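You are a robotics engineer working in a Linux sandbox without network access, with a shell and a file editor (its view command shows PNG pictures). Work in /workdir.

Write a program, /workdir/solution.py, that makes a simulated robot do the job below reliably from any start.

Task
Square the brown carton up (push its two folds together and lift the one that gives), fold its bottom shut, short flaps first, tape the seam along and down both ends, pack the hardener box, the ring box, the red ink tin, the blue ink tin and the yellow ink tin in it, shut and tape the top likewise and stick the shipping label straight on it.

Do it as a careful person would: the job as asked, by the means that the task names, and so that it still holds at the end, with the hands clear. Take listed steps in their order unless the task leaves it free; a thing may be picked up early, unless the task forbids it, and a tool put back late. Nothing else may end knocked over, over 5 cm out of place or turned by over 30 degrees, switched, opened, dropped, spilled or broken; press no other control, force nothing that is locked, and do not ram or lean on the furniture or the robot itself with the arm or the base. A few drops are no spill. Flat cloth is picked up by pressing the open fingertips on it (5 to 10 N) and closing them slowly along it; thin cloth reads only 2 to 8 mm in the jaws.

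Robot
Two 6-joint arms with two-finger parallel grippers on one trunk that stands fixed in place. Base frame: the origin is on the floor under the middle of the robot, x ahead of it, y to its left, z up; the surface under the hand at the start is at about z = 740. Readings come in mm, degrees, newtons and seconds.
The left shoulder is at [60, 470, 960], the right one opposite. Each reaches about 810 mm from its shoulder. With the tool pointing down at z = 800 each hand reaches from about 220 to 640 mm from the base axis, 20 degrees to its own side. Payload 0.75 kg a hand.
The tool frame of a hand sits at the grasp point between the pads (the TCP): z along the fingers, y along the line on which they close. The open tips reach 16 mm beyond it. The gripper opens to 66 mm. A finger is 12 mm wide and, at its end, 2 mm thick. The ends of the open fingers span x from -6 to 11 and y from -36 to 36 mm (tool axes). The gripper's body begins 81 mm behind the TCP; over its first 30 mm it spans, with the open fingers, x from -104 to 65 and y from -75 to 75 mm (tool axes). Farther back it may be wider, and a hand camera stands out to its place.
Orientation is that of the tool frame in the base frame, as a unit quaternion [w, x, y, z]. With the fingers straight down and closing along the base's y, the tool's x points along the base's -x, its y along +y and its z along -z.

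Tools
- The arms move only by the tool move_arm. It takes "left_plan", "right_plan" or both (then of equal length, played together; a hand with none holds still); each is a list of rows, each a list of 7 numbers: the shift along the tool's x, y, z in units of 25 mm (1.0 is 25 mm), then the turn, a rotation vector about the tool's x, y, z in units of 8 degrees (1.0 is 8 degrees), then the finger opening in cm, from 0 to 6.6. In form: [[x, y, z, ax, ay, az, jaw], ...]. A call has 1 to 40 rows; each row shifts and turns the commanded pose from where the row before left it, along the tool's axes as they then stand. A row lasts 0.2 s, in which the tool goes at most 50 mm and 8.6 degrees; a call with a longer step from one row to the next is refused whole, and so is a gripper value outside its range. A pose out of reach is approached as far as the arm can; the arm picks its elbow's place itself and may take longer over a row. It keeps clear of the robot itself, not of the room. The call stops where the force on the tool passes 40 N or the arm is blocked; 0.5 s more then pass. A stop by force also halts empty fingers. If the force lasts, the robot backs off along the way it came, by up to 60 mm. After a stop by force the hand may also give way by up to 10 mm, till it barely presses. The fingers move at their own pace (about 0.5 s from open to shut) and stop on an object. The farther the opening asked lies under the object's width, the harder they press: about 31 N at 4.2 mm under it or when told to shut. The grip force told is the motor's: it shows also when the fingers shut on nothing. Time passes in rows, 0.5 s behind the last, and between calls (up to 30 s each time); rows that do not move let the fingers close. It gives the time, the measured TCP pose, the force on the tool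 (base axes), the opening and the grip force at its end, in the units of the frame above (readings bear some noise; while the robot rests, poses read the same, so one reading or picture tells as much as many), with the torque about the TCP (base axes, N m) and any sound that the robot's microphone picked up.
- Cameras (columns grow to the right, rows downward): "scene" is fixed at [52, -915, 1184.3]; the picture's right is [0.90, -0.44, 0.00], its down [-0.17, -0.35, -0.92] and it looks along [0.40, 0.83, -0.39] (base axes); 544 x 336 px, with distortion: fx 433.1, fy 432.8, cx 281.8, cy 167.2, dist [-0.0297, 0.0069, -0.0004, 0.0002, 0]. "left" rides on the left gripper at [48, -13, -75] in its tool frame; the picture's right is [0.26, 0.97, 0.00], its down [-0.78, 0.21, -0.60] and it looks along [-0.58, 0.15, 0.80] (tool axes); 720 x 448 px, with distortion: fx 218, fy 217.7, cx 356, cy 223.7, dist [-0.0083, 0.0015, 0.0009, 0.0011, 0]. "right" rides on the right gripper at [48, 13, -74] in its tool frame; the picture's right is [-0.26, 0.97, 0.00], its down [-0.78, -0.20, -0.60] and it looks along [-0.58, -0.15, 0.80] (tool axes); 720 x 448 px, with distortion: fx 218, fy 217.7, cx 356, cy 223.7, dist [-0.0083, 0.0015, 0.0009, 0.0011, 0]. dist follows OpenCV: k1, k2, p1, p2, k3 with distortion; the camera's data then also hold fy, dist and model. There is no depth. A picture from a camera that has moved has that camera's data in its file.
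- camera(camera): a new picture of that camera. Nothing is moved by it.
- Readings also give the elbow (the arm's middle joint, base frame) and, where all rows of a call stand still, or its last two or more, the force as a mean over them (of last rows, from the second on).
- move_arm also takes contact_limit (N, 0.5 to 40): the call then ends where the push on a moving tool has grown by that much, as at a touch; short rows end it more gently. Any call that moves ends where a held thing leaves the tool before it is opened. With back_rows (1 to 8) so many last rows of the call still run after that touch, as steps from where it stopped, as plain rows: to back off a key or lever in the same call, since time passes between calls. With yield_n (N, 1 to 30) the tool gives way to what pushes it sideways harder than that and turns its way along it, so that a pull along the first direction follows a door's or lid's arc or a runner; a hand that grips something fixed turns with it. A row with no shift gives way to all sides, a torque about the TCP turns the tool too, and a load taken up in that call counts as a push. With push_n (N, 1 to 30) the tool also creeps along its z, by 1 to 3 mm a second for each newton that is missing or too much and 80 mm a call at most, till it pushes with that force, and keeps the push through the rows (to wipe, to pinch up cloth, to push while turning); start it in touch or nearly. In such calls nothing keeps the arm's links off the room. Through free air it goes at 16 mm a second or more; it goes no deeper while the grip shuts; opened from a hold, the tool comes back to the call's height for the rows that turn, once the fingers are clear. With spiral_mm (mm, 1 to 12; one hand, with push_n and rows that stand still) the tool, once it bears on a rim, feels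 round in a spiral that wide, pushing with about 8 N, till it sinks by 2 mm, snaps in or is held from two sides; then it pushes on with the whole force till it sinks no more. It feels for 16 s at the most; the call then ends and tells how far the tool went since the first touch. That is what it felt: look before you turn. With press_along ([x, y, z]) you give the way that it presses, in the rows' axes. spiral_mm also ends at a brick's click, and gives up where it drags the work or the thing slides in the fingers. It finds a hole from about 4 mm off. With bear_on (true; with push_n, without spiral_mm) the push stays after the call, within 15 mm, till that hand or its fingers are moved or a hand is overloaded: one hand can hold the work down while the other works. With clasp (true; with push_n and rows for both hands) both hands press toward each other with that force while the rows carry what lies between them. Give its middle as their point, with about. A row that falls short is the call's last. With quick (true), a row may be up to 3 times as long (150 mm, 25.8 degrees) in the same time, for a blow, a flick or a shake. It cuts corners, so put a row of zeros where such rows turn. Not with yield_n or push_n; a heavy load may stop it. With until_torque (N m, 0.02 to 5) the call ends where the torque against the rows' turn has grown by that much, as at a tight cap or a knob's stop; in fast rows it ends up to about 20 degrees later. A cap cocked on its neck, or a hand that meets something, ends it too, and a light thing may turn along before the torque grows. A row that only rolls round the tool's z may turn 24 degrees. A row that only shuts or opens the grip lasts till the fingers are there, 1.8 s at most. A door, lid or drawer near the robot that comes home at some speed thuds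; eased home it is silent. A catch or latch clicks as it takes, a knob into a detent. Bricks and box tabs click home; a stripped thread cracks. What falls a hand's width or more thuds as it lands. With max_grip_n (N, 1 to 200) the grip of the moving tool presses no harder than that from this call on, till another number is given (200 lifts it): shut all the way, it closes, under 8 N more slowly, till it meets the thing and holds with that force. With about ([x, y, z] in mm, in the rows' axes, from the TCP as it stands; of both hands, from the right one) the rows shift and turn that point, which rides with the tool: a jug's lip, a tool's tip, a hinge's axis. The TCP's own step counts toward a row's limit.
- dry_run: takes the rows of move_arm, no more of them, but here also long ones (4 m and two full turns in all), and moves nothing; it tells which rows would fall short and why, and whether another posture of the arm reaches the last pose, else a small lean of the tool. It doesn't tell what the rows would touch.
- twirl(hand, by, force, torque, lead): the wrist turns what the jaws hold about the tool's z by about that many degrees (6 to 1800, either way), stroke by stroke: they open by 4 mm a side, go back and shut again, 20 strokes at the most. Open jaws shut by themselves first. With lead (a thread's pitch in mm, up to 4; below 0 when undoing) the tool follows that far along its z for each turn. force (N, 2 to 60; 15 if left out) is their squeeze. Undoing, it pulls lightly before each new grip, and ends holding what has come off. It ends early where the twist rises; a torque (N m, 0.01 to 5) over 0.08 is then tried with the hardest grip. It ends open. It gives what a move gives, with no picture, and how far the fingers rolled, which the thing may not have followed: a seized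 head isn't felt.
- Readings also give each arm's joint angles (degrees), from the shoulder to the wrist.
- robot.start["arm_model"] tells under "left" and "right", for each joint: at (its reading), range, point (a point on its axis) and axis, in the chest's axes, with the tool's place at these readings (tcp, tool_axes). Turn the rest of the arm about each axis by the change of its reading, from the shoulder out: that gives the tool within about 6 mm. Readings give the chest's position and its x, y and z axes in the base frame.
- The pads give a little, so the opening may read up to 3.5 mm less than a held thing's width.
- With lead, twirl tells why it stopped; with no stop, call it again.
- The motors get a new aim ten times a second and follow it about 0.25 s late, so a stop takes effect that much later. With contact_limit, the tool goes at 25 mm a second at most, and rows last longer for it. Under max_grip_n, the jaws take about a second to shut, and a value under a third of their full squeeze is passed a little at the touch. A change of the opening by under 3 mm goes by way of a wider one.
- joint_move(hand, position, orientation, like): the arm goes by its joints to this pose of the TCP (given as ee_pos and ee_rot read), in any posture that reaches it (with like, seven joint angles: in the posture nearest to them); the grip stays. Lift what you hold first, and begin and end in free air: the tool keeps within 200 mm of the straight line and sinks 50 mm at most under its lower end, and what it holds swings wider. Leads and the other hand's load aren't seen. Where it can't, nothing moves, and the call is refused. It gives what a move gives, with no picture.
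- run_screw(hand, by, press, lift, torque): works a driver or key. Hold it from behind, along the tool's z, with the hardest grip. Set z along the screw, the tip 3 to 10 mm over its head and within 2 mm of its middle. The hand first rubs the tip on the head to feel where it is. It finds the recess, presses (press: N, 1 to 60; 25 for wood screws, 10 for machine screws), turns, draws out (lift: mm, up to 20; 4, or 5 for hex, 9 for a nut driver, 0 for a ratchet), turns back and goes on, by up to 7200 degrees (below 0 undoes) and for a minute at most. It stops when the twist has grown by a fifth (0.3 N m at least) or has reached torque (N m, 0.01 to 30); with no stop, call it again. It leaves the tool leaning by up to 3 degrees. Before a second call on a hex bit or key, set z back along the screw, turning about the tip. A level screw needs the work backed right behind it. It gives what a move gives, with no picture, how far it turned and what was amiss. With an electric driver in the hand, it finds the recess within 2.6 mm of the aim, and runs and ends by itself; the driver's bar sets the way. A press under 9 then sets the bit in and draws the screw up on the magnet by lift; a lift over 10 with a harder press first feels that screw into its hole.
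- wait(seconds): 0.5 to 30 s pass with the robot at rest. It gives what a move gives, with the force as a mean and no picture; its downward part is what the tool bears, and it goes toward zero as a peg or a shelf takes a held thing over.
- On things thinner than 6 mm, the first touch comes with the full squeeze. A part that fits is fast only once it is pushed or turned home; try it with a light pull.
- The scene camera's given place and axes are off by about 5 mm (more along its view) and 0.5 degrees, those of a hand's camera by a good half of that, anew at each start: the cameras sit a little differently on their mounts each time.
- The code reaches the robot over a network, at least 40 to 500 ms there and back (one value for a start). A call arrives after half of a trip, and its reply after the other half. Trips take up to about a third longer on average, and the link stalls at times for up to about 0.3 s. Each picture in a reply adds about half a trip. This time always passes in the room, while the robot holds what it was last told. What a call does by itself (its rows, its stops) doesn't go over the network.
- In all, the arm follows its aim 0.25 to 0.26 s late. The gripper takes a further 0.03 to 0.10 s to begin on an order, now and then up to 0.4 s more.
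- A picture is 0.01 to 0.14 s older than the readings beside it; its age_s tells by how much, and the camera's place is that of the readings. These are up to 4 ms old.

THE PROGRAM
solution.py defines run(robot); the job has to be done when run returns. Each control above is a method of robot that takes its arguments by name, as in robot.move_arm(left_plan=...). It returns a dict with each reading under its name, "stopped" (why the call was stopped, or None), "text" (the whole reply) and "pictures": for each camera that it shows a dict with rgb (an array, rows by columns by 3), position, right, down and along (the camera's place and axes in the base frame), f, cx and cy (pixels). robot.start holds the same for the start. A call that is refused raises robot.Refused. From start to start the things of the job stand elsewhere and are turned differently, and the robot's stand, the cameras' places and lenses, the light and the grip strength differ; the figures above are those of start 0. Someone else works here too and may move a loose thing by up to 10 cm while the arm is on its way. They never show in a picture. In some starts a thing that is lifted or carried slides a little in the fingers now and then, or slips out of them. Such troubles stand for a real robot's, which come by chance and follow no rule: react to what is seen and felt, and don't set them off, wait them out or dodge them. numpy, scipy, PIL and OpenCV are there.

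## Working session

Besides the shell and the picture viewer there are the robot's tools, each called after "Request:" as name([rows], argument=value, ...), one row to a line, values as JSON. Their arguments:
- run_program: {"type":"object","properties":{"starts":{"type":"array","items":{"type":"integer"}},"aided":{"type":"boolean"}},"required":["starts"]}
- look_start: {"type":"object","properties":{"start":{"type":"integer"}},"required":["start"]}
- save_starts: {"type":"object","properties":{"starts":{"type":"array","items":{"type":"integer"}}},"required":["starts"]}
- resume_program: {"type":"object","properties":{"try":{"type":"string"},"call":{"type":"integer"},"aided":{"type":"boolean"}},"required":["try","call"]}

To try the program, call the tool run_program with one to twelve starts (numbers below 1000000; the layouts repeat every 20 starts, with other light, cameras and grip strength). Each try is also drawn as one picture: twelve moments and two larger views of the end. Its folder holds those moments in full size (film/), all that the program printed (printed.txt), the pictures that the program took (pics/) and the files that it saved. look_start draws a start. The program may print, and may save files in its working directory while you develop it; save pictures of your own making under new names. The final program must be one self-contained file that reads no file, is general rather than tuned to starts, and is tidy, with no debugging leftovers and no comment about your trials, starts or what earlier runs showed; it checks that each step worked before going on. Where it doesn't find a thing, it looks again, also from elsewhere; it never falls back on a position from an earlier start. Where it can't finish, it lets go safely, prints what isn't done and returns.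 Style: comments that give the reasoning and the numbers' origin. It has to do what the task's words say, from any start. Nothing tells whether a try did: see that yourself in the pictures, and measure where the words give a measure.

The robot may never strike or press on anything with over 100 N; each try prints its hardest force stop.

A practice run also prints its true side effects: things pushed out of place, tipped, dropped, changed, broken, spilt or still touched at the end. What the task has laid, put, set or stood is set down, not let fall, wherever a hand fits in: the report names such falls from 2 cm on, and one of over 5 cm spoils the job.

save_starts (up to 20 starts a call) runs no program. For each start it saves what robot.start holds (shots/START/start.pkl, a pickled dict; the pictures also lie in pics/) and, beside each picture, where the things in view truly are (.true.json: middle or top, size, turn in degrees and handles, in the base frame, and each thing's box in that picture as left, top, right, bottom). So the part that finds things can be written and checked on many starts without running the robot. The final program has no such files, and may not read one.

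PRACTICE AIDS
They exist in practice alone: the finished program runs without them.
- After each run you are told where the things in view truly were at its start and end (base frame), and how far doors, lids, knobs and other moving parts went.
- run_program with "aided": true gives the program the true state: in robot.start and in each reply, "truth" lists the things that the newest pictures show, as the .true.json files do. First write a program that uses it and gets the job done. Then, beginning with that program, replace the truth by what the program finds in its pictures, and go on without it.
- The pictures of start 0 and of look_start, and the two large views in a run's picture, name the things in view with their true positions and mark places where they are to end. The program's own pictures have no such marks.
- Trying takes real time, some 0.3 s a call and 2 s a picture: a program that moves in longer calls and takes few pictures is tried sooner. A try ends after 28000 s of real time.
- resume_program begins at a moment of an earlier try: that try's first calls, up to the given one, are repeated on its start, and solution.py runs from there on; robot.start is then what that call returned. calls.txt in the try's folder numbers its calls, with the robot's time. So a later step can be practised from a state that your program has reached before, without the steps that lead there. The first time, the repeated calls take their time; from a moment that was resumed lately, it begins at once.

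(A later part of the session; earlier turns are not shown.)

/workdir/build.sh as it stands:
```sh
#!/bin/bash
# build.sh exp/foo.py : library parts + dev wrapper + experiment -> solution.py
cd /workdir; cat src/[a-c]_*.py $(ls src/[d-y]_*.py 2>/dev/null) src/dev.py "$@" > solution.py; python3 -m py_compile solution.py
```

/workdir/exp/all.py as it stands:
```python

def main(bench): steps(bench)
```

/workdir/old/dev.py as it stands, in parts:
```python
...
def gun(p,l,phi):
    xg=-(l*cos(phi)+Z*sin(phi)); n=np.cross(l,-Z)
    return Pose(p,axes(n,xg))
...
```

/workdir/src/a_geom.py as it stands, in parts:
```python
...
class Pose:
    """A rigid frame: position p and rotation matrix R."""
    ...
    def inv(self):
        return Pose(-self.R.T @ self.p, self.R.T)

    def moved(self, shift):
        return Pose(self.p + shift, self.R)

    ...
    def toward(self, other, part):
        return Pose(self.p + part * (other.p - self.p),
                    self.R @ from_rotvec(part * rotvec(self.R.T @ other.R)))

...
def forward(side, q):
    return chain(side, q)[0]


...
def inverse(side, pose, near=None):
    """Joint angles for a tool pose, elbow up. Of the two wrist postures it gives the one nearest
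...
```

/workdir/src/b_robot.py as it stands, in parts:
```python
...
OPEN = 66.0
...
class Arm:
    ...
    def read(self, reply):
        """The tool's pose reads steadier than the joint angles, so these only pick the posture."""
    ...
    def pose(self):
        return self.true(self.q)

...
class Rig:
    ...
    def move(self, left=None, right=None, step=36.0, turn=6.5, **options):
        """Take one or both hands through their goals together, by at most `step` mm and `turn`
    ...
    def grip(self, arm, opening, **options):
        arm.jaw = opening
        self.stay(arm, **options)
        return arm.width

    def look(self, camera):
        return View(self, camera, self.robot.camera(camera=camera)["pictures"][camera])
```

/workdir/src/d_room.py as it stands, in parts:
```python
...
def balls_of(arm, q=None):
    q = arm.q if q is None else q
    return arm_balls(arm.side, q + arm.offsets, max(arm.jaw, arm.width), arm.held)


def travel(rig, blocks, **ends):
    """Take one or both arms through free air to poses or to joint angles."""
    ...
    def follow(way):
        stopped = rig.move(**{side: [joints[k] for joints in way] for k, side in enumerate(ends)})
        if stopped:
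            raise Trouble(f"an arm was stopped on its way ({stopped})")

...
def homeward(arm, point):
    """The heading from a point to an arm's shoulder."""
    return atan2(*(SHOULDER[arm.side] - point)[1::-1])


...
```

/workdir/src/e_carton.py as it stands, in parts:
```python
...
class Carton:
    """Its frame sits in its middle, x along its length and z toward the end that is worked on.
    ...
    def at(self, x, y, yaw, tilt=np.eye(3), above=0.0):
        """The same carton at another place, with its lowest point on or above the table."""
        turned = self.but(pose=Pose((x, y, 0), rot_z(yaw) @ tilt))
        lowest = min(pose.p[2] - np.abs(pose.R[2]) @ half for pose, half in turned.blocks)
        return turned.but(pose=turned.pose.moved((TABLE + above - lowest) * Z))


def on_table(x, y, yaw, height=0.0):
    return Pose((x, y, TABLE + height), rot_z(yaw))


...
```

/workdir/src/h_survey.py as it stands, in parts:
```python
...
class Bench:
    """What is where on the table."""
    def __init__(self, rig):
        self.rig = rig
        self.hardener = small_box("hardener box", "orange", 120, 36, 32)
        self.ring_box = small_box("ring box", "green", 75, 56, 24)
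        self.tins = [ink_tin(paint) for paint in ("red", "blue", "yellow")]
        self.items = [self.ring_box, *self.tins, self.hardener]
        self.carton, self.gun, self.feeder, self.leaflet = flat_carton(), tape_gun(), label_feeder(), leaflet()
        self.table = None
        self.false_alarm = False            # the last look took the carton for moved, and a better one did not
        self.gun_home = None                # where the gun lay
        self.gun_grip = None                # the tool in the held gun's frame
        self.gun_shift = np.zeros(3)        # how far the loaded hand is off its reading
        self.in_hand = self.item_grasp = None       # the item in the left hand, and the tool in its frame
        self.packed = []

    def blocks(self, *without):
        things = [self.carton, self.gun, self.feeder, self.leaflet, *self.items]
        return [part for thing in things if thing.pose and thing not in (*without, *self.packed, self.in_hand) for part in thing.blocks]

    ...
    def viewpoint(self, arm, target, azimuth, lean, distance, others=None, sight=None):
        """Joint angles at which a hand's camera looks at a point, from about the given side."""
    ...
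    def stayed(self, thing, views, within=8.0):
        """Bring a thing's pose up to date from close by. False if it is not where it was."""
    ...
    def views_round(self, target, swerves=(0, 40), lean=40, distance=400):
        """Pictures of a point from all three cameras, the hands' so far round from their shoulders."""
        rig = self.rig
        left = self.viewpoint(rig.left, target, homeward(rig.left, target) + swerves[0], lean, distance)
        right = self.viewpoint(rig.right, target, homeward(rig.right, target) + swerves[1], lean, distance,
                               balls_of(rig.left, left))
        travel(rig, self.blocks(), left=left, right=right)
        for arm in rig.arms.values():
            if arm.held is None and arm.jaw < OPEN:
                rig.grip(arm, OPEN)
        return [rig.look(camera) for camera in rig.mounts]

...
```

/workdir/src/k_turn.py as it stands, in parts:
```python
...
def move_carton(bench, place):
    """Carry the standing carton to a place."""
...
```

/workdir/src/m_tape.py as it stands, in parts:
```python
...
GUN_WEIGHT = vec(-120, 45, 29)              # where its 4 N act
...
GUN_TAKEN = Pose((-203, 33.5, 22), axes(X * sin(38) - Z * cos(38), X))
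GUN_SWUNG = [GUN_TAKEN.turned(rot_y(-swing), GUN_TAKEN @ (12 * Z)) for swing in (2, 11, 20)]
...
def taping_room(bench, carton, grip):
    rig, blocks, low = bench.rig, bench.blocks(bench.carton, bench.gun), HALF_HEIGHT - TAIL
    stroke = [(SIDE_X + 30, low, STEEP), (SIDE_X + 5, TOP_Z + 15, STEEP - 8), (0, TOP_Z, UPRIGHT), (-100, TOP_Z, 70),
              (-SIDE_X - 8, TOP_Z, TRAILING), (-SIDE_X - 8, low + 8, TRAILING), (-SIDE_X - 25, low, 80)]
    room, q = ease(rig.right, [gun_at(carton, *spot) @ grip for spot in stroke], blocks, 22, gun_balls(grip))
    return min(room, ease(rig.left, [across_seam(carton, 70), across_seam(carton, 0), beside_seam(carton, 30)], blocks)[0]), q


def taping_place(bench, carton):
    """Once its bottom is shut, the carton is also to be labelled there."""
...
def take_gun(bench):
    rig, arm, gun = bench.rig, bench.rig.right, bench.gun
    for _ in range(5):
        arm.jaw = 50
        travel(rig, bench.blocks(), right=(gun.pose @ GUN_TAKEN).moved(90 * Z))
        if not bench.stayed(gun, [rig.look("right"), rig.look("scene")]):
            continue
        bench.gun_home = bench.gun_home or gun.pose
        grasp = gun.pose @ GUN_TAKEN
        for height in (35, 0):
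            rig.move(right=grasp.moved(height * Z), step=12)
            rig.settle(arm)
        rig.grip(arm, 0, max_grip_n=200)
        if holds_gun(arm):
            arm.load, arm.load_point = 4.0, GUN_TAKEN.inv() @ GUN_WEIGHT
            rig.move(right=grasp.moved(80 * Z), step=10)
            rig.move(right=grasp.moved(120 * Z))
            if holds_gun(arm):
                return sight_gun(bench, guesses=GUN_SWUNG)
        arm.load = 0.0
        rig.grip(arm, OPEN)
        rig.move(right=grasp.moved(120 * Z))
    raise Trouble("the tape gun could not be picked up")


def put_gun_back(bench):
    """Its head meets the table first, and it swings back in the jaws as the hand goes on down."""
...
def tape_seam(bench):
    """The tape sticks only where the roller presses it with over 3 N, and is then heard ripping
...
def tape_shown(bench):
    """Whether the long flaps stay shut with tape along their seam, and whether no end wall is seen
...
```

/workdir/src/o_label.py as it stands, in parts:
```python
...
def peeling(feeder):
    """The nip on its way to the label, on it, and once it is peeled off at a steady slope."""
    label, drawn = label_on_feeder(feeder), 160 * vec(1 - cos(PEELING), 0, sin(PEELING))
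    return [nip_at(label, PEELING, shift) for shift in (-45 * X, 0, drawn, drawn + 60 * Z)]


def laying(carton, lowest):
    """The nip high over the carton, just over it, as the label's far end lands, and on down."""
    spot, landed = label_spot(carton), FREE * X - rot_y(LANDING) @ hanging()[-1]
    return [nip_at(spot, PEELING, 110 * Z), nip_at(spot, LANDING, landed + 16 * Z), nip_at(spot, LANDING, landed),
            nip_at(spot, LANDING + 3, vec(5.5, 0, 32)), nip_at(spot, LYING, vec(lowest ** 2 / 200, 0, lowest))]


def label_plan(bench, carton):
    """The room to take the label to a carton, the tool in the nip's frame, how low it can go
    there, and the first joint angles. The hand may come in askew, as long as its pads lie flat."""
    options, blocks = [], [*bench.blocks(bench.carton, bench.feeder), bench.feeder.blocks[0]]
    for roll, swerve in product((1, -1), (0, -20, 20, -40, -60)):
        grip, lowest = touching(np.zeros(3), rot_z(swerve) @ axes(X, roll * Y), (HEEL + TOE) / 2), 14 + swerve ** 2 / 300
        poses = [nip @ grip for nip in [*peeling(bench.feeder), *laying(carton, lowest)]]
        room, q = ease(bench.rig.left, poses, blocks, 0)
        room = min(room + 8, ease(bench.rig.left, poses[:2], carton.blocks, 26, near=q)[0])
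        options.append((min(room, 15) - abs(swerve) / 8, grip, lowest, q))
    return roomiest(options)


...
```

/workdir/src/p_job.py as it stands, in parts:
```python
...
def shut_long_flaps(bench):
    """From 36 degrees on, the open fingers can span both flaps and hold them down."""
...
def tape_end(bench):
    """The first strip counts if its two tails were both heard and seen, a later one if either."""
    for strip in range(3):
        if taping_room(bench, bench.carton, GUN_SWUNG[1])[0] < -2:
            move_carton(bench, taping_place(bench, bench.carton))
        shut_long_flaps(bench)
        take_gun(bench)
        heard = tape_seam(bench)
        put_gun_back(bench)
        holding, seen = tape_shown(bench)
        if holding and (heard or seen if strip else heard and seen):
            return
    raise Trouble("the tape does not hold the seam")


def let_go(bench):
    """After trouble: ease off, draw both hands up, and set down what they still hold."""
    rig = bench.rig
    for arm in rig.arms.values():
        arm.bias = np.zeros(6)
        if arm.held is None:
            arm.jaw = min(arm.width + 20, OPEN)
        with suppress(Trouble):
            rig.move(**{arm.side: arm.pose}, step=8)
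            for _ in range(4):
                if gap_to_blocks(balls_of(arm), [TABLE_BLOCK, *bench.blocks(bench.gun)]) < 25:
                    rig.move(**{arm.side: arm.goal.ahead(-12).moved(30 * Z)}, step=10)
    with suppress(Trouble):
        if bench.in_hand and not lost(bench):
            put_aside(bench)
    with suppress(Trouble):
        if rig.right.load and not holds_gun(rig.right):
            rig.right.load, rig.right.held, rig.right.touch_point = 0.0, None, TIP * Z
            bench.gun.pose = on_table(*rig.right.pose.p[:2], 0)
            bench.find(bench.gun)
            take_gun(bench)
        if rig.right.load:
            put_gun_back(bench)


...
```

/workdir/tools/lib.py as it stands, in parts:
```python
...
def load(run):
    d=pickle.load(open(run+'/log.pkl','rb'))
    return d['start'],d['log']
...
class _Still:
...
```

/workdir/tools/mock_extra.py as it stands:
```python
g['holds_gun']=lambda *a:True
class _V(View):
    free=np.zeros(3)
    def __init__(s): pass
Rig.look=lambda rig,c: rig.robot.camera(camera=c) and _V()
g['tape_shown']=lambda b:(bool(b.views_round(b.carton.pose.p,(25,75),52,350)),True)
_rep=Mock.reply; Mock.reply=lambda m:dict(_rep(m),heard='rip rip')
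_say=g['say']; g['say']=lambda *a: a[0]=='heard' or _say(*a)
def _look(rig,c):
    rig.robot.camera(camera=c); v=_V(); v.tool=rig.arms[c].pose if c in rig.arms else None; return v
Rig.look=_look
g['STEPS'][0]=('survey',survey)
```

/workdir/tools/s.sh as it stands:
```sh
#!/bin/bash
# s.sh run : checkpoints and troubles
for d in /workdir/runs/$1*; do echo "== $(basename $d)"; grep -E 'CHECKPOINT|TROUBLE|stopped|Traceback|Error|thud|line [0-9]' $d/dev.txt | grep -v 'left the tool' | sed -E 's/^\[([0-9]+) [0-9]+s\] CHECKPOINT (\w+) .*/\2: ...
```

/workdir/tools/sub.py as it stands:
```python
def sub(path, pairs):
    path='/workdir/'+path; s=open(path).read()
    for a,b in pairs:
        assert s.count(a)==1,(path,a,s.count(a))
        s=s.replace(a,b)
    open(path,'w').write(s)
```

```bash
cd /workdir && cat > tmp/e.py <<'EOF'
exec(open('tools/sub.py').read())
sub('src/p_job.py',[
('''        if taping_room(bench, bench.carton, GUN_SWUNG[1])[0] < -2:
            move_carton(bench, taping_place(bench, bench.carton))
        shut_long_flaps(bench)
        take_gun(bench)
        heard = tape_seam(bench)
        put_gun_back(bench)
        holding, seen = tape_shown(bench)
''','''        if bench.tails_heard is None:
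            if taping_room(bench, bench.carton, GUN_SWUNG[1])[0] < -2:
                move_carton(bench, taping_place(bench, bench.carton))
            shut_long_flaps(bench)
            take_gun(bench)
            bench.tails_heard = tape_seam(bench)
            put_gun_back(bench)
        holding, seen = tape_shown(bench)
        heard, bench.tails_heard = bench.tails_heard, None
'''),
('''            bench.gun.pose = on_table(*rig.right.pose.p[:2], 0)
''','''            bench.gun.pose = on_table(*rig.right.pose.p[:2], 0)
            rig.grip(rig.right, OPEN)
''')])
sub('src/h_survey.py',[
('''        self.in_hand = self.item_grasp''','''        self.tails_heard = None             # of a strip that is laid but not yet looked at
        self.in_hand = self.item_grasp'''),
('''        """Pictures of a point from all three cameras, the hands' so far round from their shoulders."""
        rig = self.rig
        left = self.viewpoint(rig.left, target, homeward(rig.left, target) + swerves[0], lean, distance)
        right = self.viewpoint(rig.right, target, homeward(rig.right, target) + swerves[1], lean, distance,
                               balls_of(rig.left, left))
        travel(rig, self.blocks(), left=left, right=right)
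''','''        """Pictures of a point from all three cameras, the hands' so far round from their shoulders.
        A hand that holds the tape gun stays where it is."""
        rig, ends = self.rig, {}
        others = balls_of(rig.right) if rig.right.load else None
        for arm, swerve in zip(rig.arms.values(), swerves):
            if not arm.load:
                ends[arm.side] = self.viewpoint(arm, target, homeward(arm, target) + swerve, lean, distance, others)
                others = balls_of(arm, ends[arm.side])
        travel(rig, self.blocks(), **ends)
''')])
sub('src/d_room.py',[
('''        stopped = rig.move(**{side: [joints[k] for joints in way] for k, side in enumerate(ends)})
''','''        pace = dict(step=22, turn=4.5) if any(arm.load for arm in arms) else {}
        stopped = rig.move(**pace, **{side: [joints[k] for joints in way] for k, side in enumerate(ends)})
''')])
sub('src/m_tape.py',[
('''        travel(rig, bench.blocks(), right=(gun.pose @ GUN_TAKEN).moved(90 * Z))
        if not bench.stayed(gun, [rig.look("right"), rig.look("scene")]):
            continue
''','''        travel(rig, bench.blocks(), right=(gun.pose @ GUN_TAKEN).moved(90 * Z))
        before = gun.pose
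        if not bench.stayed(gun, [rig.look("right"), rig.look("scene")]):
            if np.linalg.norm(gun.pose @ GUN_WEIGHT - before @ GUN_WEIGHT) > 25:
                bench.gun_home = None       # someone has given it a new place
            continue
''')])
EOF
python3 tmp/e.py; sed -i "s/^g\['tape_shown'\].*/g['tape_share']=lambda *a:1.0/" tools/mock_extra.py; ./build.sh exp/all.py; python3 tools/mock.py -q 5 & python3 tools/mock.py -q 6; wait
```

```text
    low: way in 4.4
done
6 mock: robot time 814 s, 342 calls, 146 pics, cpu 63.1 s
    low: way in 5.5
    low: take the label 5.8
Trouble: the left arm does not reach [524.  28. 960.] ([  44.   31.   95. -176.   22.  113.]).
    ERR  TROUBLE line done stick_label lay_label move sol.Trouble: the left arm does not reach [524.  28. 960.] ([  44.   31.   95. -176.   22.  113.])
    low: take the label 5.8
Trouble: the left arm does not reach [524.  28. 960.] ([  44.   31.   95. -176.   22.  113.]).
    ERR  TROUBLE line done stick_label lay_label move sol.Trouble: the left arm does not reach [524.  28. 960.] ([  44.   31.   95. -176.   22.  113.])
    low: take the label 5.8
Trouble: the left arm does not reach [524.  28. 960.] ([  44.   31.   95. -176.   22.  113.]).
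    ERR  TROUBLE line done stick_label lay_label move sol.Trouble: the left arm does not reach [524.  28. 960.] ([  44.   31.   95. -176.   22.  113.])
NOT DONE label
5 mock: robot time 815 s, 350 calls, 144 pics, cpu 64.2 s
```

```bash
cd /workdir && cat > tmp/t.py <<'EOF'
exec(open('/workdir/tools/lib.py').read())
def note(w,v): global last; last=v
def tell(*a): pass
for s in range(20):
    st=pickle.load(open(f'/workdir/shots/{s}/start.pkl','rb')); rig=Rig(_Still(st)); b=Bench(rig)
    D=pickle.load(open(f'/workdir/tmp/things{s}.pkl','rb')); b.table=Pose(*D['table'])
    for t in (b.gun,b.feeder,b.leaflet): t.pose=Pose(*D[t.name])
    b.carton=c=Carton(Pose(),[90]*4,[90]*4).at(365,-88,-28)
    room,grip,low,q=label_plan(b,c); A=peeling(b.feeder)[-1]@grip; B=laying(c,low)[0]@grip
    for P in peeling(b.feeder): q=inverse('left',P@grip,q)
    Q=[q]
    for t in np.linspace(0,1,21)[1:]: Q.append(inverse('left',A.toward(B,t),Q[-1]))
    Q=np.array(Q); J=[forward('left',x) for x in np.linspace(Q[0],Q[-1],21)]
    dev=max(np.degrees(np.arccos(np.clip((j@grip.inv()).R[2]@(A@grip.inv()).R[2],-1,1))) for j in J)
    print(s,'%.0f'%room,low,b.feeder.place,'q4',Q[:,3].min().round(),Q[:,3].max().round(),'q5',Q[:,4].min().round(),Q[:,4].max().round(),'margin %.0f'%min(map(joint_margin,Q)),'joint-space tilt %.0f'%dev,'zmin %.0f'%min(j.p[2] for j in J),A.p[2].round(),B.p[2].round())
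EOF
python3 tmp/t.py
```

```text
0 10 15.333333333333334 [559.7  15.8 -89.2] q4 62.0 104.0 q5 -27.0 -14.0 margin 37 joint-space tilt 3 zmin 962 962.0 962.0
1 12 15.333333333333334 [606.  117.7 -73.6] q4 -116.0 -77.0 q5 14.0 35.0 margin 39 joint-space tilt 3 zmin 962 963.0 962.0
2 15 14.0 [ 520.4   92.  -104.4] q4 97.0 101.0 q5 -39.0 -32.0 margin 47 joint-space tilt 0 zmin 962 963.0 962.0
3 15 14.0 [557.3 159.1 -74.2] q4 101.0 111.0 q5 -59.0 -39.0 margin 41 joint-space tilt 0 zmin 962 963.0 962.0
4 15 14.0 [520.8 107.5 -89.7] q4 101.0 106.0 q5 -48.0 -39.0 margin 46 joint-space tilt 0 zmin 962 963.0 962.0
5 6 26.0 [599.4  46.9 -55.2] q4 -70.0 44.0 q5 -48.0 -22.0 margin 34 joint-space tilt 14 zmin 959 960.0 959.0
6 12 15.333333333333334 [552.1  67.1 -83.3] q4 -116.0 -82.0 q5 14.0 31.0 margin 42 joint-space tilt 2 zmin 962 963.0 962.0
7 15 14.0 [ 523.2   23.6 -103.9] q4 101.0 107.0 q5 -39.0 -38.0 margin 40 joint-space tilt 0 zmin 963 963.0 962.0
8 14 14.0 [ 600.1   37.3 -124.4] q4 97.0 141.0 q5 -39.0 -8.0 margin 34 joint-space tilt 7 zmin 943 963.0 962.0
9 15 14.0 [476.5 205.4 -89.2] q4 -84.0 -78.0 q5 40.0 44.0 margin 47 joint-space tilt 0 zmin 963 963.0 962.0
10 12 15.333333333333334 [467.4  61.6 -89.7] q4 -116.0 -92.0 q5 14.0 31.0 margin 52 joint-space tilt 1 zmin 962 963.0 962.0
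11 12 15.333333333333334 [592.5  18.7 -94.6] q4 -116.0 -69.0 q5 14.0 18.0 margin 35 joint-space tilt 1 zmin 962 963.0 962.0
12 15 14.0 [617.9 108.1 -89.4] q4 -78.0 -68.0 q5 40.0 43.0 margin 34 joint-space tilt 0 zmin 963 963.0 962.0
13 15 14.0 [ 521.6   29.3 -108.2] q4 101.0 104.0 q5 -39.0 -32.0 margin 43 joint-space tilt 0 zmin 962 963.0 962.0
14 15 14.0 [572.8 111.1 -89.1] q4 101.0 108.0 q5 -45.0 -39.0 margin 40 joint-space tilt 0 zmin 962 963.0 962.0
15 15 14.0 [ 516.7   57.4 -101.4] q4 101.0 104.0 q5 -39.0 -38.0 margin 45 joint-space tilt 0 zmin 962 963.0 962.0
16 12 15.333333333333334 [466.9  59.4 -89.9] q4 -116.0 -92.0 q5 14.0 31.0 margin 52 joint-space tilt 1 zmin 962 963.0 962.0
17 15 14.0 [547.1  58.2 -91.1] q4 101.0 111.0 q5 -49.0 -39.0 margin 37 joint-space tilt 0 zmin 962 963.0 962.0
18 15 14.0 [ 488.   102.8 -113.7] q4 -97.0 -78.0 q5 23.0 40.0 margin 47 joint-space tilt 1 zmin 963 963.0 962.0
19 15 14.0 [ 540.2   62.5 -118.2] q4 -87.0 -78.0 q5 16.0 40.0 margin 47 joint-space tilt 0 zmin 963 963.0 962.0
```

```bash
cd /workdir && cat > tmp/e.py <<'EOF'
exec(open('tools/sub.py').read())
sub('src/o_label.py',[
('''        poses = [nip @ grip for nip in [*peeling(bench.feeder), *laying(carton, lowest)]]
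''','''        off, on = ([nip @ grip for nip in nips] for nips in (peeling(bench.feeder), laying(carton, lowest)))
        poses = [*off, *(off[-1].toward(on[0], part) for part in (1 / 3, 2 / 3)), *on]
''')])
EOF
python3 tmp/e.py; ./build.sh exp/all.py; python3 tools/mock.py 5 | grep -i 'label\|tape the\|done\|trouble'
```

```text
[86 140s]  . tape the carton 23.41 [370. -90. -28.]
[110 180s]  . tape the carton 23.41 [370. -90. -28.]
[213 356s]  . tape the carton 6.59 [370. -90. -34.]
[360 585s]  . tape the carton 6.59 [370. -90. -34.]
[463 762s]  . take the label 5.81 P[-10.  13.   0.]z[0.5, -0.87, 0.0]y30 26.00 [ 53.  52.  87.  39. -40. -88.]
[470 769s]  . label feeder 1.00 [0. 0. 0.]
[480 785s]  . press the label on 10.50 [[-1. -1.  0.]
[484 792s]  . label in hand 1.00 [0. 0. 0.] 20.50
[503 837s]  . label 1.00 [0. 0. 0.] -0.00
[504 838s] CHECKPOINT label wall=67
done
```

Request:
run_program(starts=[25,26,27,28,29,30], aided=true)

```text
start 25: the program ran to its end; ended at 1434 s after 832 calls; force stops 0; side effects: none; picture: runs/065_start25/film.png
truly, at the start (base frame, mm): brown carton middle [418.0, -175.0, 742.0], turned -86.0 degrees; hardener box middle [475.0, 177.0, 756.0], turned 3.0 degrees; brown carton inside top [374.0, -178.0, 823.0], turned -86.0 degrees; ring box middle [422.0, 48.0, 752.0], turned 141.0 degrees; ink tin middle [396.0, 284.0, 760.0], turned 80.0 degrees; ink tin middle [320.0, 50.0, 760.0], turned -17.0 degrees; ink tin middle [317.0, 174.0, 760.0], turned 1.0 degrees; shipping label middle [601.0, 44.0, 815.0], turned -56.0 degrees; brown carton left bottom flap middle [329.0, -151.0, 748.0], turned to 0.0 degrees (shut 90.0, open 0.0); brown carton front bottom flap middle [327.0, -181.0, 742.0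], turned to 0.0 degrees (shut 90.0, open 0.0); brown carton left wall middle [416.0, -145.0, 748.0], turned to 2.0 degrees (shut 90.0, open 0.0); brown carton back bottom flap middle [338.0, -341.0, 751.0], turned to 0.0 degrees (shut 90.0, open 0.0); brown carton back wall middle [429.0, -334.0, 751.0], turned to 178.0 degrees (shut 90.0, open 0.0); brown carton left top flap middle [503.0, -139.0, 748.0], turned to 0.0 degrees (shut 90.0, open 0.0); brown carton right bottom flap middle [344.0, -371.0, 745.0], turned to -0.0 degrees (shut 90.0, open 0.0); brown carton front top flap middle [509.0, -169.0, 742.0], turned to 0.0 degrees (shut 90.0, open 0.0)
truly, at the end (base frame, mm): brown carton middle [320.0, -161.0, 792.0], turned 144.0 degrees; shipping label middle [389.0, -63.0, 845.0], turned -126.0 degrees; brown carton left top flap middle [427.0, -136.0, 839.0], turned to 90.8 degrees (shut 90.0, open 0.0); brown carton front top flap middle [344.0, -128.0, 843.0], turned to 90.3 degrees (shut 90.0, open 0.0); brown carton right top flap middle [311.0, -54.0, 834.0], turned to 97.1 degrees (shut 90.0, open 0.0); brown carton back top flap middle [394.0, -63.0, 843.0], turned to 90.3 degrees (shut 90.0, open 0.0); brown carton left wall middle [460.0, -161.0, 792.0], turned to 90.7 degrees (shut 90.0, open 0.0); brown carton right wall middle [278.0, -30.0, 792.0], turned to 90.7 degrees (shut 90.0, open 0.0); brown carton back wall middle [418.0, -30.0, 792.0], turned to 89.3 degrees (shut 90.0, open 0.0); brown carton front bottom flap middle [344.0, -128.0, 742.0], turned to 90.0 degrees (shut 90.0, open 0.0)
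truly, parts that move: brown carton left bottom flap turns from 90 (shut) to 0 (open) degrees: 0 at the start, 0 to 166.6 on the way, 89.8 at the end; brown carton front bottom flap turns from 90 (shut) to 0 (open) degrees: 0 at the start, -1.5 to 90.6 on the way, 90 at the end; brown carton left wall turns from 90 (shut) to 0 (open) degrees: 2 at the start, 2 to 135 on the way, 90.7 at the end; brown carton back bottom flap turns from 90 (shut) to 0 (open) degrees: 0 at the start, -1 to 90.7 on the way, 90 at the end; brown carton back wall turns from 90 (shut) to 0 (open) degrees: 178 at the start, 45 to 178 on the way, 89.3 at the end; brown carton left top flap turns from 90 (shut) to 0 (open) degrees: 0 at the start, 0 to 146.2 on the way, 90.8 at the end; brown carton right bottom flap turns from 90 (shut) to 0 (open) degrees: -0 at the start, -0 to 163 on the way, 89.8 at the end; brown carton front top flap turns from 90 (shut) to 0 (open) degrees: 0 at the start, -56.7 to 90.7 on the way, 90.3 at the end
done

start 26: the program ran to its end; ended at 1125 s after 561 calls; force stops 0; side effects: none; picture: runs/065_start26/film.png
truly, at the start (base frame, mm): brown carton middle [382.0, -168.0, 742.0], turned -93.0 degrees; hardener box middle [512.0, 222.0, 756.0], turned -172.0 degrees; brown carton inside top [337.0, -166.0, 823.0], turned -93.0 degrees; ring box middle [400.0, 57.0, 752.0], turned 172.0 degrees; ink tin middle [279.0, 18.0, 760.0], turned 4.0 degrees; ink tin middle [373.0, 180.0, 760.0], turned 121.0 degrees; ink tin middle [268.0, 118.0, 760.0], turned -4.0 degrees; shipping label middle [555.0, 70.0, 815.0], turned -83.0 degrees; brown carton left wall middle [383.0, -138.0, 748.0], turned to 2.0 degrees (shut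 90.0, open 0.0); brown carton left bottom flap middle [296.0, -134.0, 748.0], turned to 0.0 degrees (shut 90.0, open 0.0); brown carton front bottom flap middle [291.0, -164.0, 742.0], turned to 0.0 degrees (shut 90.0, open 0.0); brown carton back wall middle [374.0, -328.0, 751.0], turned to 178.0 degrees (shut 90.0, open 0.0); brown carton left top flap middle [471.0, -142.0, 748.0], turned to 0.0 degrees (shut 90.0, open 0.0); label feeder middle [581.0, 73.0, 777.0], turned -83.0 degrees; brown carton front top flap middle [473.0, -172.0, 742.0], turned to 0.0 degrees (shut 90.0, open 0.0); brown carton back bottom flap middle [283.0, -323.0, 751.0], turned to 0.0 degrees (shut 90.0, open 0.0)
truly, at the end (base frame, mm): brown carton middle [327.0, -175.0, 792.0], turned 151.0 degrees; hardener box middle [351.0, -111.0, 802.0], turned 62.0 degrees; shipping label middle [555.0, 70.0, 815.0], turned -83.0 degrees; brown carton back top flap middle [395.0, -59.0, 872.0], turned to 45.5 degrees (shut 90.0, open 0.0); brown carton right top flap middle [305.0, -71.0, 836.0], turned to 94.2 degrees (shut 90.0, open 0.0); brown carton front top flap middle [341.0, -150.0, 871.0], turned to 45.6 degrees (shut 90.0, open 0.0); brown carton right wall middle [270.0, -50.0, 792.0], turned to 91.2 degrees (shut 90.0, open 0.0); brown carton left top flap middle [431.0, -138.0, 840.0], turned to 88.2 degrees (shut 90.0, open 0.0); brown carton back wall middle [409.0, -34.0, 792.0], turned to 88.8 degrees (shut 90.0, open 0.0); brown carton left wall middle [466.0, -159.0, 792.0], turned to 91.2 degrees (shut 90.0, open 0.0); brown carton front bottom flap middle [346.0, -140.0, 742.0], turned to 90.0 degrees (shut 90.0, open 0.0); red tape gun middle [590.0, -393.0, 767.0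], turned 81.0 degrees; label feeder middle [581.0, 73.0, 777.0], turned -83.0 degrees
truly, parts that move: brown carton left wall turns from 90 (shut) to 0 (open) degrees: 2 at the start, 2 to 114.6 on the way, 91.2 at the end; brown carton left bottom flap turns from 90 (shut) to 0 (open) degrees: 0 at the start, 0 to 166.2 on the way, 89.7 at the end; brown carton front bottom flap turns from 90 (shut) to 0 (open) degrees: 0 at the start, -1.5 to 90.5 on the way, 90 at the end; brown carton back wall turns from 90 (shut) to 0 (open) degrees: 178 at the start, 45 to 178 on the way, 88.8 at the end; brown carton left top flap turns from 90 (shut) to 0 (open) degrees: 0 at the start, 0 to 146.3 on the way, 88.2 at the end; brown carton front top flap turns from 90 (shut) to 0 (open) degrees: 0 at the start, -53.2 to 90.3 on the way, 45.6 at the end; brown carton back bottom flap turns from 90 (shut) to 0 (open) degrees: 0 at the start, -1.4 to 90.6 on the way, 90 at the end; brown carton back top flap turns from 90 (shut) to 0 (open) degrees: 0 at the start, -54.3 to 90 on the way, 45.5 at the end
Trouble: an arm was stopped on its way (stopped in row 32 (right hand): the held thing left the tool; the commanded pose is now the measured one).
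Trouble: the tape gun was not found.
Trouble: the tape gun was not found.
NOT DONE taped2

start 27: the program ran to its end; ended at 1101 s after 656 calls; force stops 0; side effects: none; picture: runs/065_start27/film.png
truly, at the start (base frame, mm): brown carton middle [289.0, -205.0, 742.0], turned -62.0 degrees; hardener box middle [343.0, 114.0, 756.0], turned -18.0 degrees; brown carton inside top [249.0, -225.0, 823.0], turned -62.0 degrees; ring box middle [349.0, 8.0, 752.0], turned 50.0 degrees; ink tin middle [244.0, 2.0, 760.0], turned -32.0 degrees; ink tin middle [232.0, 141.0, 760.0], turned -4.0 degrees; ink tin middle [460.0, 165.0, 760.0], turned 34.0 degrees; shipping label middle [513.0, 24.0, 815.0], turned -104.0 degrees; brown carton back top flap middle [444.0, -304.0, 751.0], turned to 0.0 degrees (shut 90.0, open 0.0); brown carton right top flap middle [455.0, -332.0, 745.0], turned to -0.0 degrees (shut 90.0, open 0.0); brown carton back wall middle [363.0, -346.0, 751.0], turned to 178.0 degrees (shut 90.0, open 0.0); brown carton right wall middle [377.0, -373.0, 745.0], turned to 2.0 degrees (shut 90.0, open 0.0); label feeder middle [538.0, 18.0, 777.0], turned -104.0 degrees; brown carton back bottom flap middle [282.0, -389.0, 751.0], turned to 0.0 degrees (shut 90.0, open 0.0); brown carton right bottom flap middle [300.0, -413.0, 745.0], turned to -0.0 degrees (shut 90.0, open 0.0); brown carton left top flap middle [352.0, -137.0, 748.0], turned to 0.0 degrees (shut 90.0, open 0.0)
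truly, at the end (base frame, mm): brown carton middle [326.0, -159.0, 792.0], turned 153.0 degrees; shipping label middle [381.0, -48.0, 845.0], turned -117.0 degrees; brown carton front top flap middle [345.0, -123.0, 843.0], turned to 90.4 degrees (shut 90.0, open 0.0); brown carton left top flap middle [427.0, -119.0, 838.0], turned to 91.6 degrees (shut 90.0, open 0.0); brown carton back top flap middle [383.0, -50.0, 843.0], turned to 90.4 degrees (shut 90.0, open 0.0); brown carton right top flap middle [300.0, -54.0, 836.0], turned to 94.5 degrees (shut 90.0, open 0.0); brown carton left wall middle [463.0, -138.0, 792.0], turned to 89.9 degrees (shut 90.0, open 0.0); brown carton right wall middle [264.0, -35.0, 792.0], turned to 89.9 degrees (shut 90.0, open 0.0); brown carton back wall middle [401.0, -14.0, 792.0], turned to 90.1 degrees (shut 90.0, open 0.0); brown carton front bottom flap middle [345.0, -123.0, 742.0], turned to 90.0 degrees (shut 90.0, open 0.0); label feeder middle [539.0, 17.0, 777.0], turned -103.0 degrees
truly, parts that move: brown carton back top flap turns from 90 (shut) to 0 (open) degrees: 0 at the start, -52.6 to 90.6 on the way, 90.4 at the end; brown carton right top flap turns from 90 (shut) to 0 (open) degrees: -0 at the start, -0 to 161.1 on the way, 94.5 at the end; brown carton back wall turns from 90 (shut) to 0 (open) degrees: 178 at the start, 45 to 178 on the way, 90.1 at the end; brown carton right wall turns from 90 (shut) to 0 (open) degrees: 2 at the start, 2 to 135 on the way, 89.9 at the end; brown carton back bottom flap turns from 90 (shut) to 0 (open) degrees: 0 at the start, -1.5 to 90.6 on the way, 90.1 at the end; brown carton right bottom flap turns from 90 (shut) to 0 (open) degrees: -0 at the start, -0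 to 163.8 on the way, 89.8 at the end; brown carton left top flap turns from 90 (shut) to 0 (open) degrees: 0 at the start, 0 to 146.3 on the way, 91.6 at the end; brown carton front top flap turns from 90 (shut) to 0 (open) degrees: 0 at the start, -51.6 to 90.6 on the way, 90.4 at the end
done

start 28: the program ran to its end; ended at 1207 s after 747 calls; force stops 0; side effects: none; picture: runs/065_start28/film.png
truly, at the start (base frame, mm): brown carton middle [446.0, -192.0, 742.0], turned -73.0 degrees; hardener box middle [358.0, 187.0, 756.0], turned 148.0 degrees; brown carton inside top [404.0, -206.0, 823.0], turned -73.0 degrees; ring box middle [403.0, -2.0, 752.0], turned 42.0 degrees; ink tin middle [298.0, 9.0, 760.0], turned -1.0 degrees; ink tin middle [330.0, 94.0, 760.0], turned -4.0 degrees; ink tin middle [418.0, 90.0, 760.0], turned -13.0 degrees; shipping label middle [601.0, 41.0, 815.0], turned -124.0 degrees; label feeder middle [623.0, 27.0, 777.0], turned -124.0 degrees; brown carton left bottom flap middle [354.0, -190.0, 748.0], turned to 0.0 degrees (shut 90.0, open 0.0); brown carton front bottom flap middle [359.0, -220.0, 742.0], turned to 0.0 degrees (shut 90.0, open 0.0); brown carton left wall middle [437.0, -164.0, 748.0], turned to 2.0 degrees (shut 90.0, open 0.0); brown carton left top flap middle [521.0, -137.0, 748.0], turned to 0.0 degrees (shut 90.0, open 0.0); brown carton back bottom flap middle [407.0, -372.0, 751.0], turned to 0.0 degrees (shut 90.0, open 0.0); brown carton front top flap middle [533.0, -165.0, 742.0], turned to 0.0 degrees (shut 90.0, open 0.0); brown carton back wall middle [494.0, -345.0, 751.0], turned to 178.0 degrees (shut 90.0, open 0.0)
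truly, at the end (base frame, mm): brown carton middle [349.0, -138.0, 792.0], turned 152.0 degrees; shipping label middle [405.0, -30.0, 845.0], turned -118.0 degrees; brown carton front top flap middle [368.0, -102.0, 843.0], turned to 90.0 degrees (shut 90.0, open 0.0); brown carton left top flap middle [451.0, -99.0, 839.0], turned to 90.0 degrees (shut 90.0, open 0.0); brown carton right top flap middle [325.0, -33.0, 839.0], turned to 90.5 degrees (shut 90.0, open 0.0); brown carton back top flap middle [408.0, -30.0, 843.0], turned to 90.3 degrees (shut 90.0, open 0.0); brown carton left wall middle [487.0, -119.0, 792.0], turned to 90.3 degrees (shut 90.0, open 0.0); brown carton right wall middle [290.0, -13.0, 792.0], turned to 90.3 degrees (shut 90.0, open 0.0); brown carton back wall middle [427.0, 6.0, 792.0], turned to 89.7 degrees (shut 90.0, open 0.0); brown carton front bottom flap middle [368.0, -102.0, 742.0], turned to 90.0 degrees (shut 90.0, open 0.0)
truly, parts that move: brown carton left bottom flap turns from 90 (shut) to 0 (open) degrees: 0 at the start, 0 to 160.1 on the way, 89.8 at the end; brown carton front bottom flap turns from 90 (shut) to 0 (open) degrees: 0 at the start, -1.5 to 90.5 on the way, 90 at the end; brown carton left wall turns from 90 (shut) to 0 (open) degrees: 2 at the start, 2 to 135 on the way, 90.3 at the end; brown carton left top flap turns from 90 (shut) to 0 (open) degrees: 0 at the start, 0 to 146.1 on the way, 90 at the end; brown carton back bottom flap turns from 90 (shut) to 0 (open) degrees: 0 at the start, -1.5 to 90.5 on the way, 90 at the end; brown carton front top flap turns from 90 (shut) to 0 (open) degrees: 0 at the start, -53.7 to 90.3 on the way, 90 at the end; brown carton back wall turns from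 90 (shut) to 0 (open) degrees: 178 at the start, 45 to 178 on the way, 89.7 at the end; brown carton back top flap turns from 90 (shut) to 0 (open) degrees: 0 at the start, -54.4 to 90.4 on the way, 90.3 at the end
done

start 29: the program ran to its end; ended at 1317 s after 777 calls; force stops 0; side effects: none; picture: runs/065_start29/film.png
truly, at the start (base frame, mm): hardener box middle [356.0, 300.0, 756.0], turned -37.0 degrees; brown carton inside top [260.0, -130.0, 823.0], turned -63.0 degrees; ring box middle [347.0, 77.0, 752.0], turned 174.0 degrees; ink tin middle [247.0, 113.0, 760.0], turned 109.0 degrees; ink tin middle [393.0, 165.0, 760.0], turned 10.0 degrees; ink tin middle [236.0, 284.0, 760.0], turned -17.0 degrees; shipping label middle [474.0, 207.0, 815.0], turned -89.0 degrees; label feeder middle [500.0, 208.0, 777.0], turned -89.0 degrees; brown carton left wall middle [286.0, -83.0, 748.0], turned to 2.0 degrees (shut 90.0, open 0.0); brown carton left bottom flap middle [208.0, -123.0, 748.0], turned to 0.0 degrees (shut 90.0, open 0.0); brown carton left top flap middle [364.0, -44.0, 748.0], turned to 0.0 degrees (shut 90.0, open 0.0); brown carton front bottom flap middle [218.0, -152.0, 742.0], turned to 0.0 degrees (shut 90.0, open 0.0); brown carton front top flap middle [381.0, -69.0, 742.0], turned to 0.0 degrees (shut 90.0, open 0.0); brown carton back wall middle [372.0, -253.0, 751.0], turned to 178.0 degrees (shut 90.0, open 0.0); brown carton back bottom flap middle [290.0, -294.0, 751.0], turned to 0.0 degrees (shut 90.0, open 0.0); brown carton back top flap middle [453.0, -211.0, 751.0], turned to -0.0 degrees (shut 90.0, open 0.0)
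truly, at the end (base frame, mm): brown carton middle [286.0, -170.0, 792.0], turned 139.0 degrees; shipping label middle [365.0, -75.0, 845.0], turned -131.0 degrees; brown carton left top flap middle [393.0, -155.0, 839.0], turned to 90.7 degrees (shut 90.0, open 0.0); brown carton front top flap middle [313.0, -140.0, 843.0], turned to 90.3 degrees (shut 90.0, open 0.0); brown carton right top flap middle [286.0, -61.0, 837.0], turned to 92.7 degrees (shut 90.0, open 0.0); brown carton back top flap middle [366.0, -77.0, 843.0], turned to 90.3 degrees (shut 90.0, open 0.0); brown carton right wall middle [255.0, -35.0, 792.0], turned to 89.5 degrees (shut 90.0, open 0.0); brown carton left wall middle [424.0, -181.0, 792.0], turned to 89.5 degrees (shut 90.0, open 0.0); brown carton back wall middle [393.0, -46.0, 792.0], turned to 90.5 degrees (shut 90.0, open 0.0); label feeder middle [500.0, 208.0, 777.0], turned -89.0 degrees; carton leaflet middle [646.0, -95.0, 873.0], turned -94.0 degrees; red tape gun middle [397.0, -496.0, 769.0], turned 25.0 degrees
truly, parts that move: brown carton left wall turns from 90 (shut) to 0 (open) degrees: 2 at the start, 2 to 135 on the way, 89.5 at the end; brown carton left bottom flap turns from 90 (shut) to 0 (open) degrees: 0 at the start, 0 to 167.6 on the way, 89.8 at the end; brown carton left top flap turns from 90 (shut) to 0 (open) degrees: 0 at the start, 0 to 146.2 on the way, 90.7 at the end; brown carton front bottom flap turns from 90 (shut) to 0 (open) degrees: 0 at the start, -1.5 to 90.7 on the way, 90 at the end; brown carton front top flap turns from 90 (shut) to 0 (open) degrees: 0 at the start, -54.6 to 90.4 on the way, 90.3 at the end; brown carton back wall turns from 90 (shut) to 0 (open) degrees: 178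 at the start, 45 to 178 on the way, 90.5 at the end; brown carton back bottom flap turns from 90 (shut) to 0 (open) degrees: 0 at the start, -1.5 to 90.8 on the way, 90 at the end; brown carton back top flap turns from 90 (shut) to 0 (open) degrees: -0 at the start, -58.4 to 90.5 on the way, 90.3 at the end
done

start 30: the program ran to its end; ended at 1102 s after 705 calls; force stops 0; side effects: none; picture: runs/065_start30/film.png
truly, at the start (base frame, mm): brown carton middle [330.0, -170.0, 742.0], turned -90.0 degrees; hardener box middle [348.0, 116.0, 756.0], turned -146.0 degrees; brown carton inside top [285.0, -170.0, 823.0], turned -90.0 degrees; ring box middle [369.0, 6.0, 752.0], turned 91.0 degrees; ink tin middle [268.0, -17.0, 760.0], turned 133.0 degrees; ink tin middle [274.0, 257.0, 760.0], turned -174.0 degrees; ink tin middle [398.0, 222.0, 760.0], turned 64.0 degrees; shipping label middle [470.0, 60.0, 815.0], turned -90.0 degrees; brown carton left top flap middle [417.0, -140.0, 748.0], turned to 0.0 degrees (shut 90.0, open 0.0); brown carton left wall middle [330.0, -140.0, 748.0], turned to 2.0 degrees (shut 90.0, open 0.0); brown carton front top flap middle [421.0, -170.0, 742.0], turned to 0.0 degrees (shut 90.0, open 0.0); brown carton left bottom flap middle [243.0, -140.0, 748.0], turned to 0.0 degrees (shut 90.0, open 0.0); brown carton front bottom flap middle [239.0, -170.0, 742.0], turned to 0.0 degrees (shut 90.0, open 0.0); brown carton back top flap middle [421.0, -330.0, 751.0], turned to 0.0 degrees (shut 90.0, open 0.0); label feeder middle [496.0, 60.0, 777.0], turned -90.0 degrees; brown carton back wall middle [330.0, -330.0, 751.0], turned to 178.0 degrees (shut 90.0, open 0.0)
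truly, at the end (base frame, mm): brown carton middle [337.0, -174.0, 792.0], turned 150.0 degrees; shipping label middle [395.0, -66.0, 845.0], turned -120.0 degrees; brown carton front top flap middle [357.0, -139.0, 843.0], turned to 90.2 degrees (shut 90.0, open 0.0); brown carton left top flap middle [438.0, -138.0, 839.0], turned to 90.0 degrees (shut 90.0, open 0.0); brown carton right top flap middle [314.0, -67.0, 838.0], turned to 91.6 degrees (shut 90.0, open 0.0); brown carton back top flap middle [396.0, -67.0, 843.0], turned to 90.3 degrees (shut 90.0, open 0.0); brown carton left wall middle [473.0, -158.0, 792.0], turned to 89.3 degrees (shut 90.0, open 0.0); brown carton right wall middle [279.0, -47.0, 792.0], turned to 89.3 degrees (shut 90.0, open 0.0); brown carton back wall middle [416.0, -31.0, 792.0], turned to 90.7 degrees (shut 90.0, open 0.0); label feeder middle [496.0, 60.0, 777.0], turned -90.0 degrees
truly, parts that move: brown carton left top flap turns from 90 (shut) to 0 (open) degrees: 0 at the start, 0 to 143.4 on the way, 90 at the end; brown carton left wall turns from 90 (shut) to 0 (open) degrees: 2 at the start, 2 to 135 on the way, 89.3 at the end; brown carton front top flap turns from 90 (shut) to 0 (open) degrees: 0 at the start, -55.9 to 90.4 on the way, 90.2 at the end; brown carton left bottom flap turns from 90 (shut) to 0 (open) degrees: 0 at the start, 0 to 159.5 on the way, 89.7 at the end; brown carton front bottom flap turns from 90 (shut) to 0 (open) degrees: 0 at the start, -1.5 to 90.5 on the way, 90 at the end; brown carton back top flap turns from 90 (shut) to 0 (open) degrees: 0 at the start, -51 to 90.4 on the way, 90.3 at the end; brown carton back wall turns from 90 (shut) to 0 (open) degrees: 178 at the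 start, 45 to 178 on the way, 90.7 at the end; brown carton right top flap turns from 90 (shut) to 0 (open) degrees: -0 at the start, -0 to 159.6 on the way, 91.6 at the end
Trouble: the tape gun could not be picked up.
Trouble: the tape gun could not be picked up.
done
```

```bash
cd /workdir && tools/s.sh 065; grep -h '\. tape [lrs]' runs/065*/dev.txt | sed 's/  */ /g; s/\. / /g' | cut -c1-100
```

```text
== 065_start25
survey:26 clear:110 square:149 stood:194 short:213 long:244 taped:408 upright:427 flared:450 packed:571 short2:590 long2:620 taped2:782 label:832 
== 065_start26
survey:26 clear:98 square:138 stood:164 short:183 long:211 taped:299 upright:318 flared:342 packed:469 short2:488 long2:517 [548 1090s] TROUBLE line  done tape_end take_gun stayed find Trouble: the tape gun was not found [559 1121s] TROUBLE line  done tape_end take_gun stayed find Trouble: the tape gun was not found 
== 065_start27
survey:26 clear:113 square:150 stood:176 short:195 long:224 taped:314 upright:341 flared:364 packed:486 short2:505 long2:532 taped2:607 label:656 
== 065_start28
survey:26 clear:116 square:156 stood:182 short:200 long:230 taped:305 upright:332 flared:357 packed:477 short2:496 long2:524 taped2:698 label:747 
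== 065_start29
survey:26 clear:77 square:281 stood:307 short:326 long:357 taped:434 upright:462 flared:487 packed:605 short2:623 long2:656 taped2:733 label:777 
== 065_start30
survey:26 clear:79 square:109 stood:135 short:153 long:182 [222 346s] TROUBLE line  done tape_end take_gun Trouble: the tape gun could not be picked up [264 384s] TROUBLE line  done tape_end take_gun Trouble: the tape gun could not be picked up taped:364 upright:387 flared:411 packed:537 short2:556 long2:584 taped2:660 label:705 
23:45:34
[326 547s]  tape left 0.59 [63 64 66 67 69 66 65 66 63 60 54 48 37.]
[326 547s]  tape right 0.81 [78 79 80 78 76 75 74 72 72 68 69 69 69.]
[328 551s]  tape left 0.80 [48 55 50 43 49 46 52 28 4 9.]
[329 551s]  tape right 0.80 [44 45 42 42 39 42 42 41 39 41.]
[404 684s]  tape left 0.59 [65 65 67 67 69 68 68 66 62 57 53 45 38.]
[404 684s]  tape right 0.82 [77 79 78 77 76 74 72 73 71 69 69 69 68.]
[406 687s]  tape left 0.81 [49 53 48 47 40 30 37 33 41 37.]
[407 687s]  tape right 0.80 [37 43 40 38 37 39 39 39 38 37.]
[702 1202s]  tape left 0.59 [67 68 69 69 67 66 62 57 53 48 43 35 26.]
[702 1202s]  tape right 0.82 [81 80 80 78 75 77 75 75 75 74 71 69 68.]
[704 1206s]  tape left 0.81 [34 32 35 35 27 36 42 25 5 19.]
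[705 1206s]  tape right 0.81 [43 46 46 45 47 48 50 50 49 50.]
[778 1335s]  tape left 0.59 [67 69 69 68 68 66 63 58 52 52 42 36 29.]
[778 1335s]  tape right 0.82 [80 80 80 80 76 77 73 73 73 73 70 68 65.]
[780 1339s]  tape left 0.80 [34 41 35 36 35 43 35 41 45 33.]
[781 1339s]  tape right 0.81 [43 49 47 49 48 50 51 51 52 51.]
[295 583s]  tape left 0.57 [63 63 64 65 67 66 62 56 50 44 36 29 19.]
[295 583s]  tape right 0.80 [79 76 79 81 73 72 72 66 68 65 67 65 66.]
[297 588s]  tape left 0.82 [56 54 52 56 53 51 57 48 8 1.]
[298 588s]  tape right 0.83 [52 51 55 53 48 45 45 48 43 47.]
[310 506s]  tape left 0.60 [67 67 71 74 73 74 73 74 71 66 60 57 50.]
[310 506s]  tape right 0.80 [80 79 80 77 77 75 72 72 72 68 70 66 64.]
[312 510s]  tape left 0.81 [41 46 40 45 43 38 50 47 41 38.]
[313 510s]  tape right 0.85 [62 62 57 59 56 55 51 50 49 50.]
[603 1008s]  tape left 0.60 [65 66 69 69 70 72 70 68 66 65 55 48 39.]
[603 1008s]  tape right 0.80 [83 82 79 83 77 78 76 77 79 75 71 69 66.]
[605 1012s]  tape left 0.81 [17 18 13 18 16 16 21 22 18 22.]
[606 1012s]  tape right 0.73 [53 54 53 49 48 44 42 41 40 41.]
[301 474s]  tape left 0.59 [66 66 68 69 70 72 72 74 72 74 64 61 56.]
[301 474s]  tape right 0.81 [81 90 85 79 81 84 75 80 75 72 70 71 65.]
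[303 477s]  tape left 0.81 [42 49 47 39 39 27 30 40 31 24.]
[304 477s]  tape right 0.67 [49 58 52 52 48 51 51 48 55 54.]
[607 970s]  tape left 0.59 [68 72 72 72 73 74 72 68 68 65 58 50 42.]
[607 970s]  tape right 0.80 [82 88 80 86 83 81 80 78 75 77 74 71 63.]
[607 970s]  tape scene 0.32 [61 59 61 66 68 69 63 66 71 71 63 62 60.]
[609 974s]  tape left 0.81 [43 42 47 47 40 45 41 47 11 15.]
[610 974s]  tape right 0.71 [41 44 39 41 42 40 40 40 39 44.]
[694 1118s]  tape left 0.59 [69 72 71 72 72 70 71 68 64 63 52 46 39.]
[694 1118s]  tape right 0.81 [84 79 81 85 80 82 82 80 83 78 75 70 65.]
[694 1118s]  tape scene 0.32 [59 59 69 63 63 66 68 65 67 68 61 63 70.]
[696 1122s]  tape left 0.81 [38 53 41 46 47 51 51 33 5 24.]
[697 1122s]  tape right 0.72 [42 43 39 42 43 40 37 39 38 41.]
[430 732s]  tape left 0.58 [68 67 71 72 71 70 71 69 66 62 54 52 46.]
[430 732s]  tape right 0.81 [84 77 78 76 73 72 76 72 68 63 65 59 57.]
[430 732s]  tape scene 0.93 [32 42 44 51 55 59 64 65 65 66 67 65 68.]
[432 735s]  tape left 0.82 [34 40 35 44 34 35 37 30 30 32.]
[433 735s]  tape right 0.82 [61 64 61 63 64 64 64 66 68 63.]
[729 1232s]  tape left 0.58 [66 70 70 74 71 73 73 70 68 64 61 57 49.]
[729 1232s]  tape right 0.81 [79 81 82 80 78 75 74 72 70 70 66 60 53.]
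[729 1232s]  tape scene 0.95 [29 36 45 50 57 62 66 71 71 71 72 70 67.]
[731 1235s]  tape left 0.81 [23 17 20 23 25 26 31 32 30 40.]
[732 1235s]  tape right 0.80 [55 54 52 53 51 52 54 55 50 49.]
[360 531s]  tape left 0.59 [65 66 69 71 70 68 66 62 58 56 50 42 36.]
[360 531s]  tape right 0.80 [81 74 76 74 74 75 73 75 72 72 67 65 65.]
[360 531s]  tape scene 0.37 [67 66 68 69 66 65 67 66 67 67 67 68 68.]
[362 535s]  tape left 0.81 [48 49 47 44 45 36 32 38 34 29.]
[363 535s]  tape right 0.84 [51 53 53 49 52 50 46 46 45 49.]
[656 1014s]  tape left 0.60 [65 68 67 70 70 69 66 62 59 52 48 39 35.]
[656 1014s]  tape right 0.81 [79 78 80 79 76 73 72 72 71 69 68 64 61.]
[656 1014s]  tape scene 0.45 [76 72 73 73 73 71 73 71 69 70 72 72 73.]
[658 1019s]  tape left 0.80 [14 10 15 16 17 16 20 18 24 20.]
[659 1019s]  tape right 0.72 [52 51 44 43 47 44 39 37 38 38.]
```

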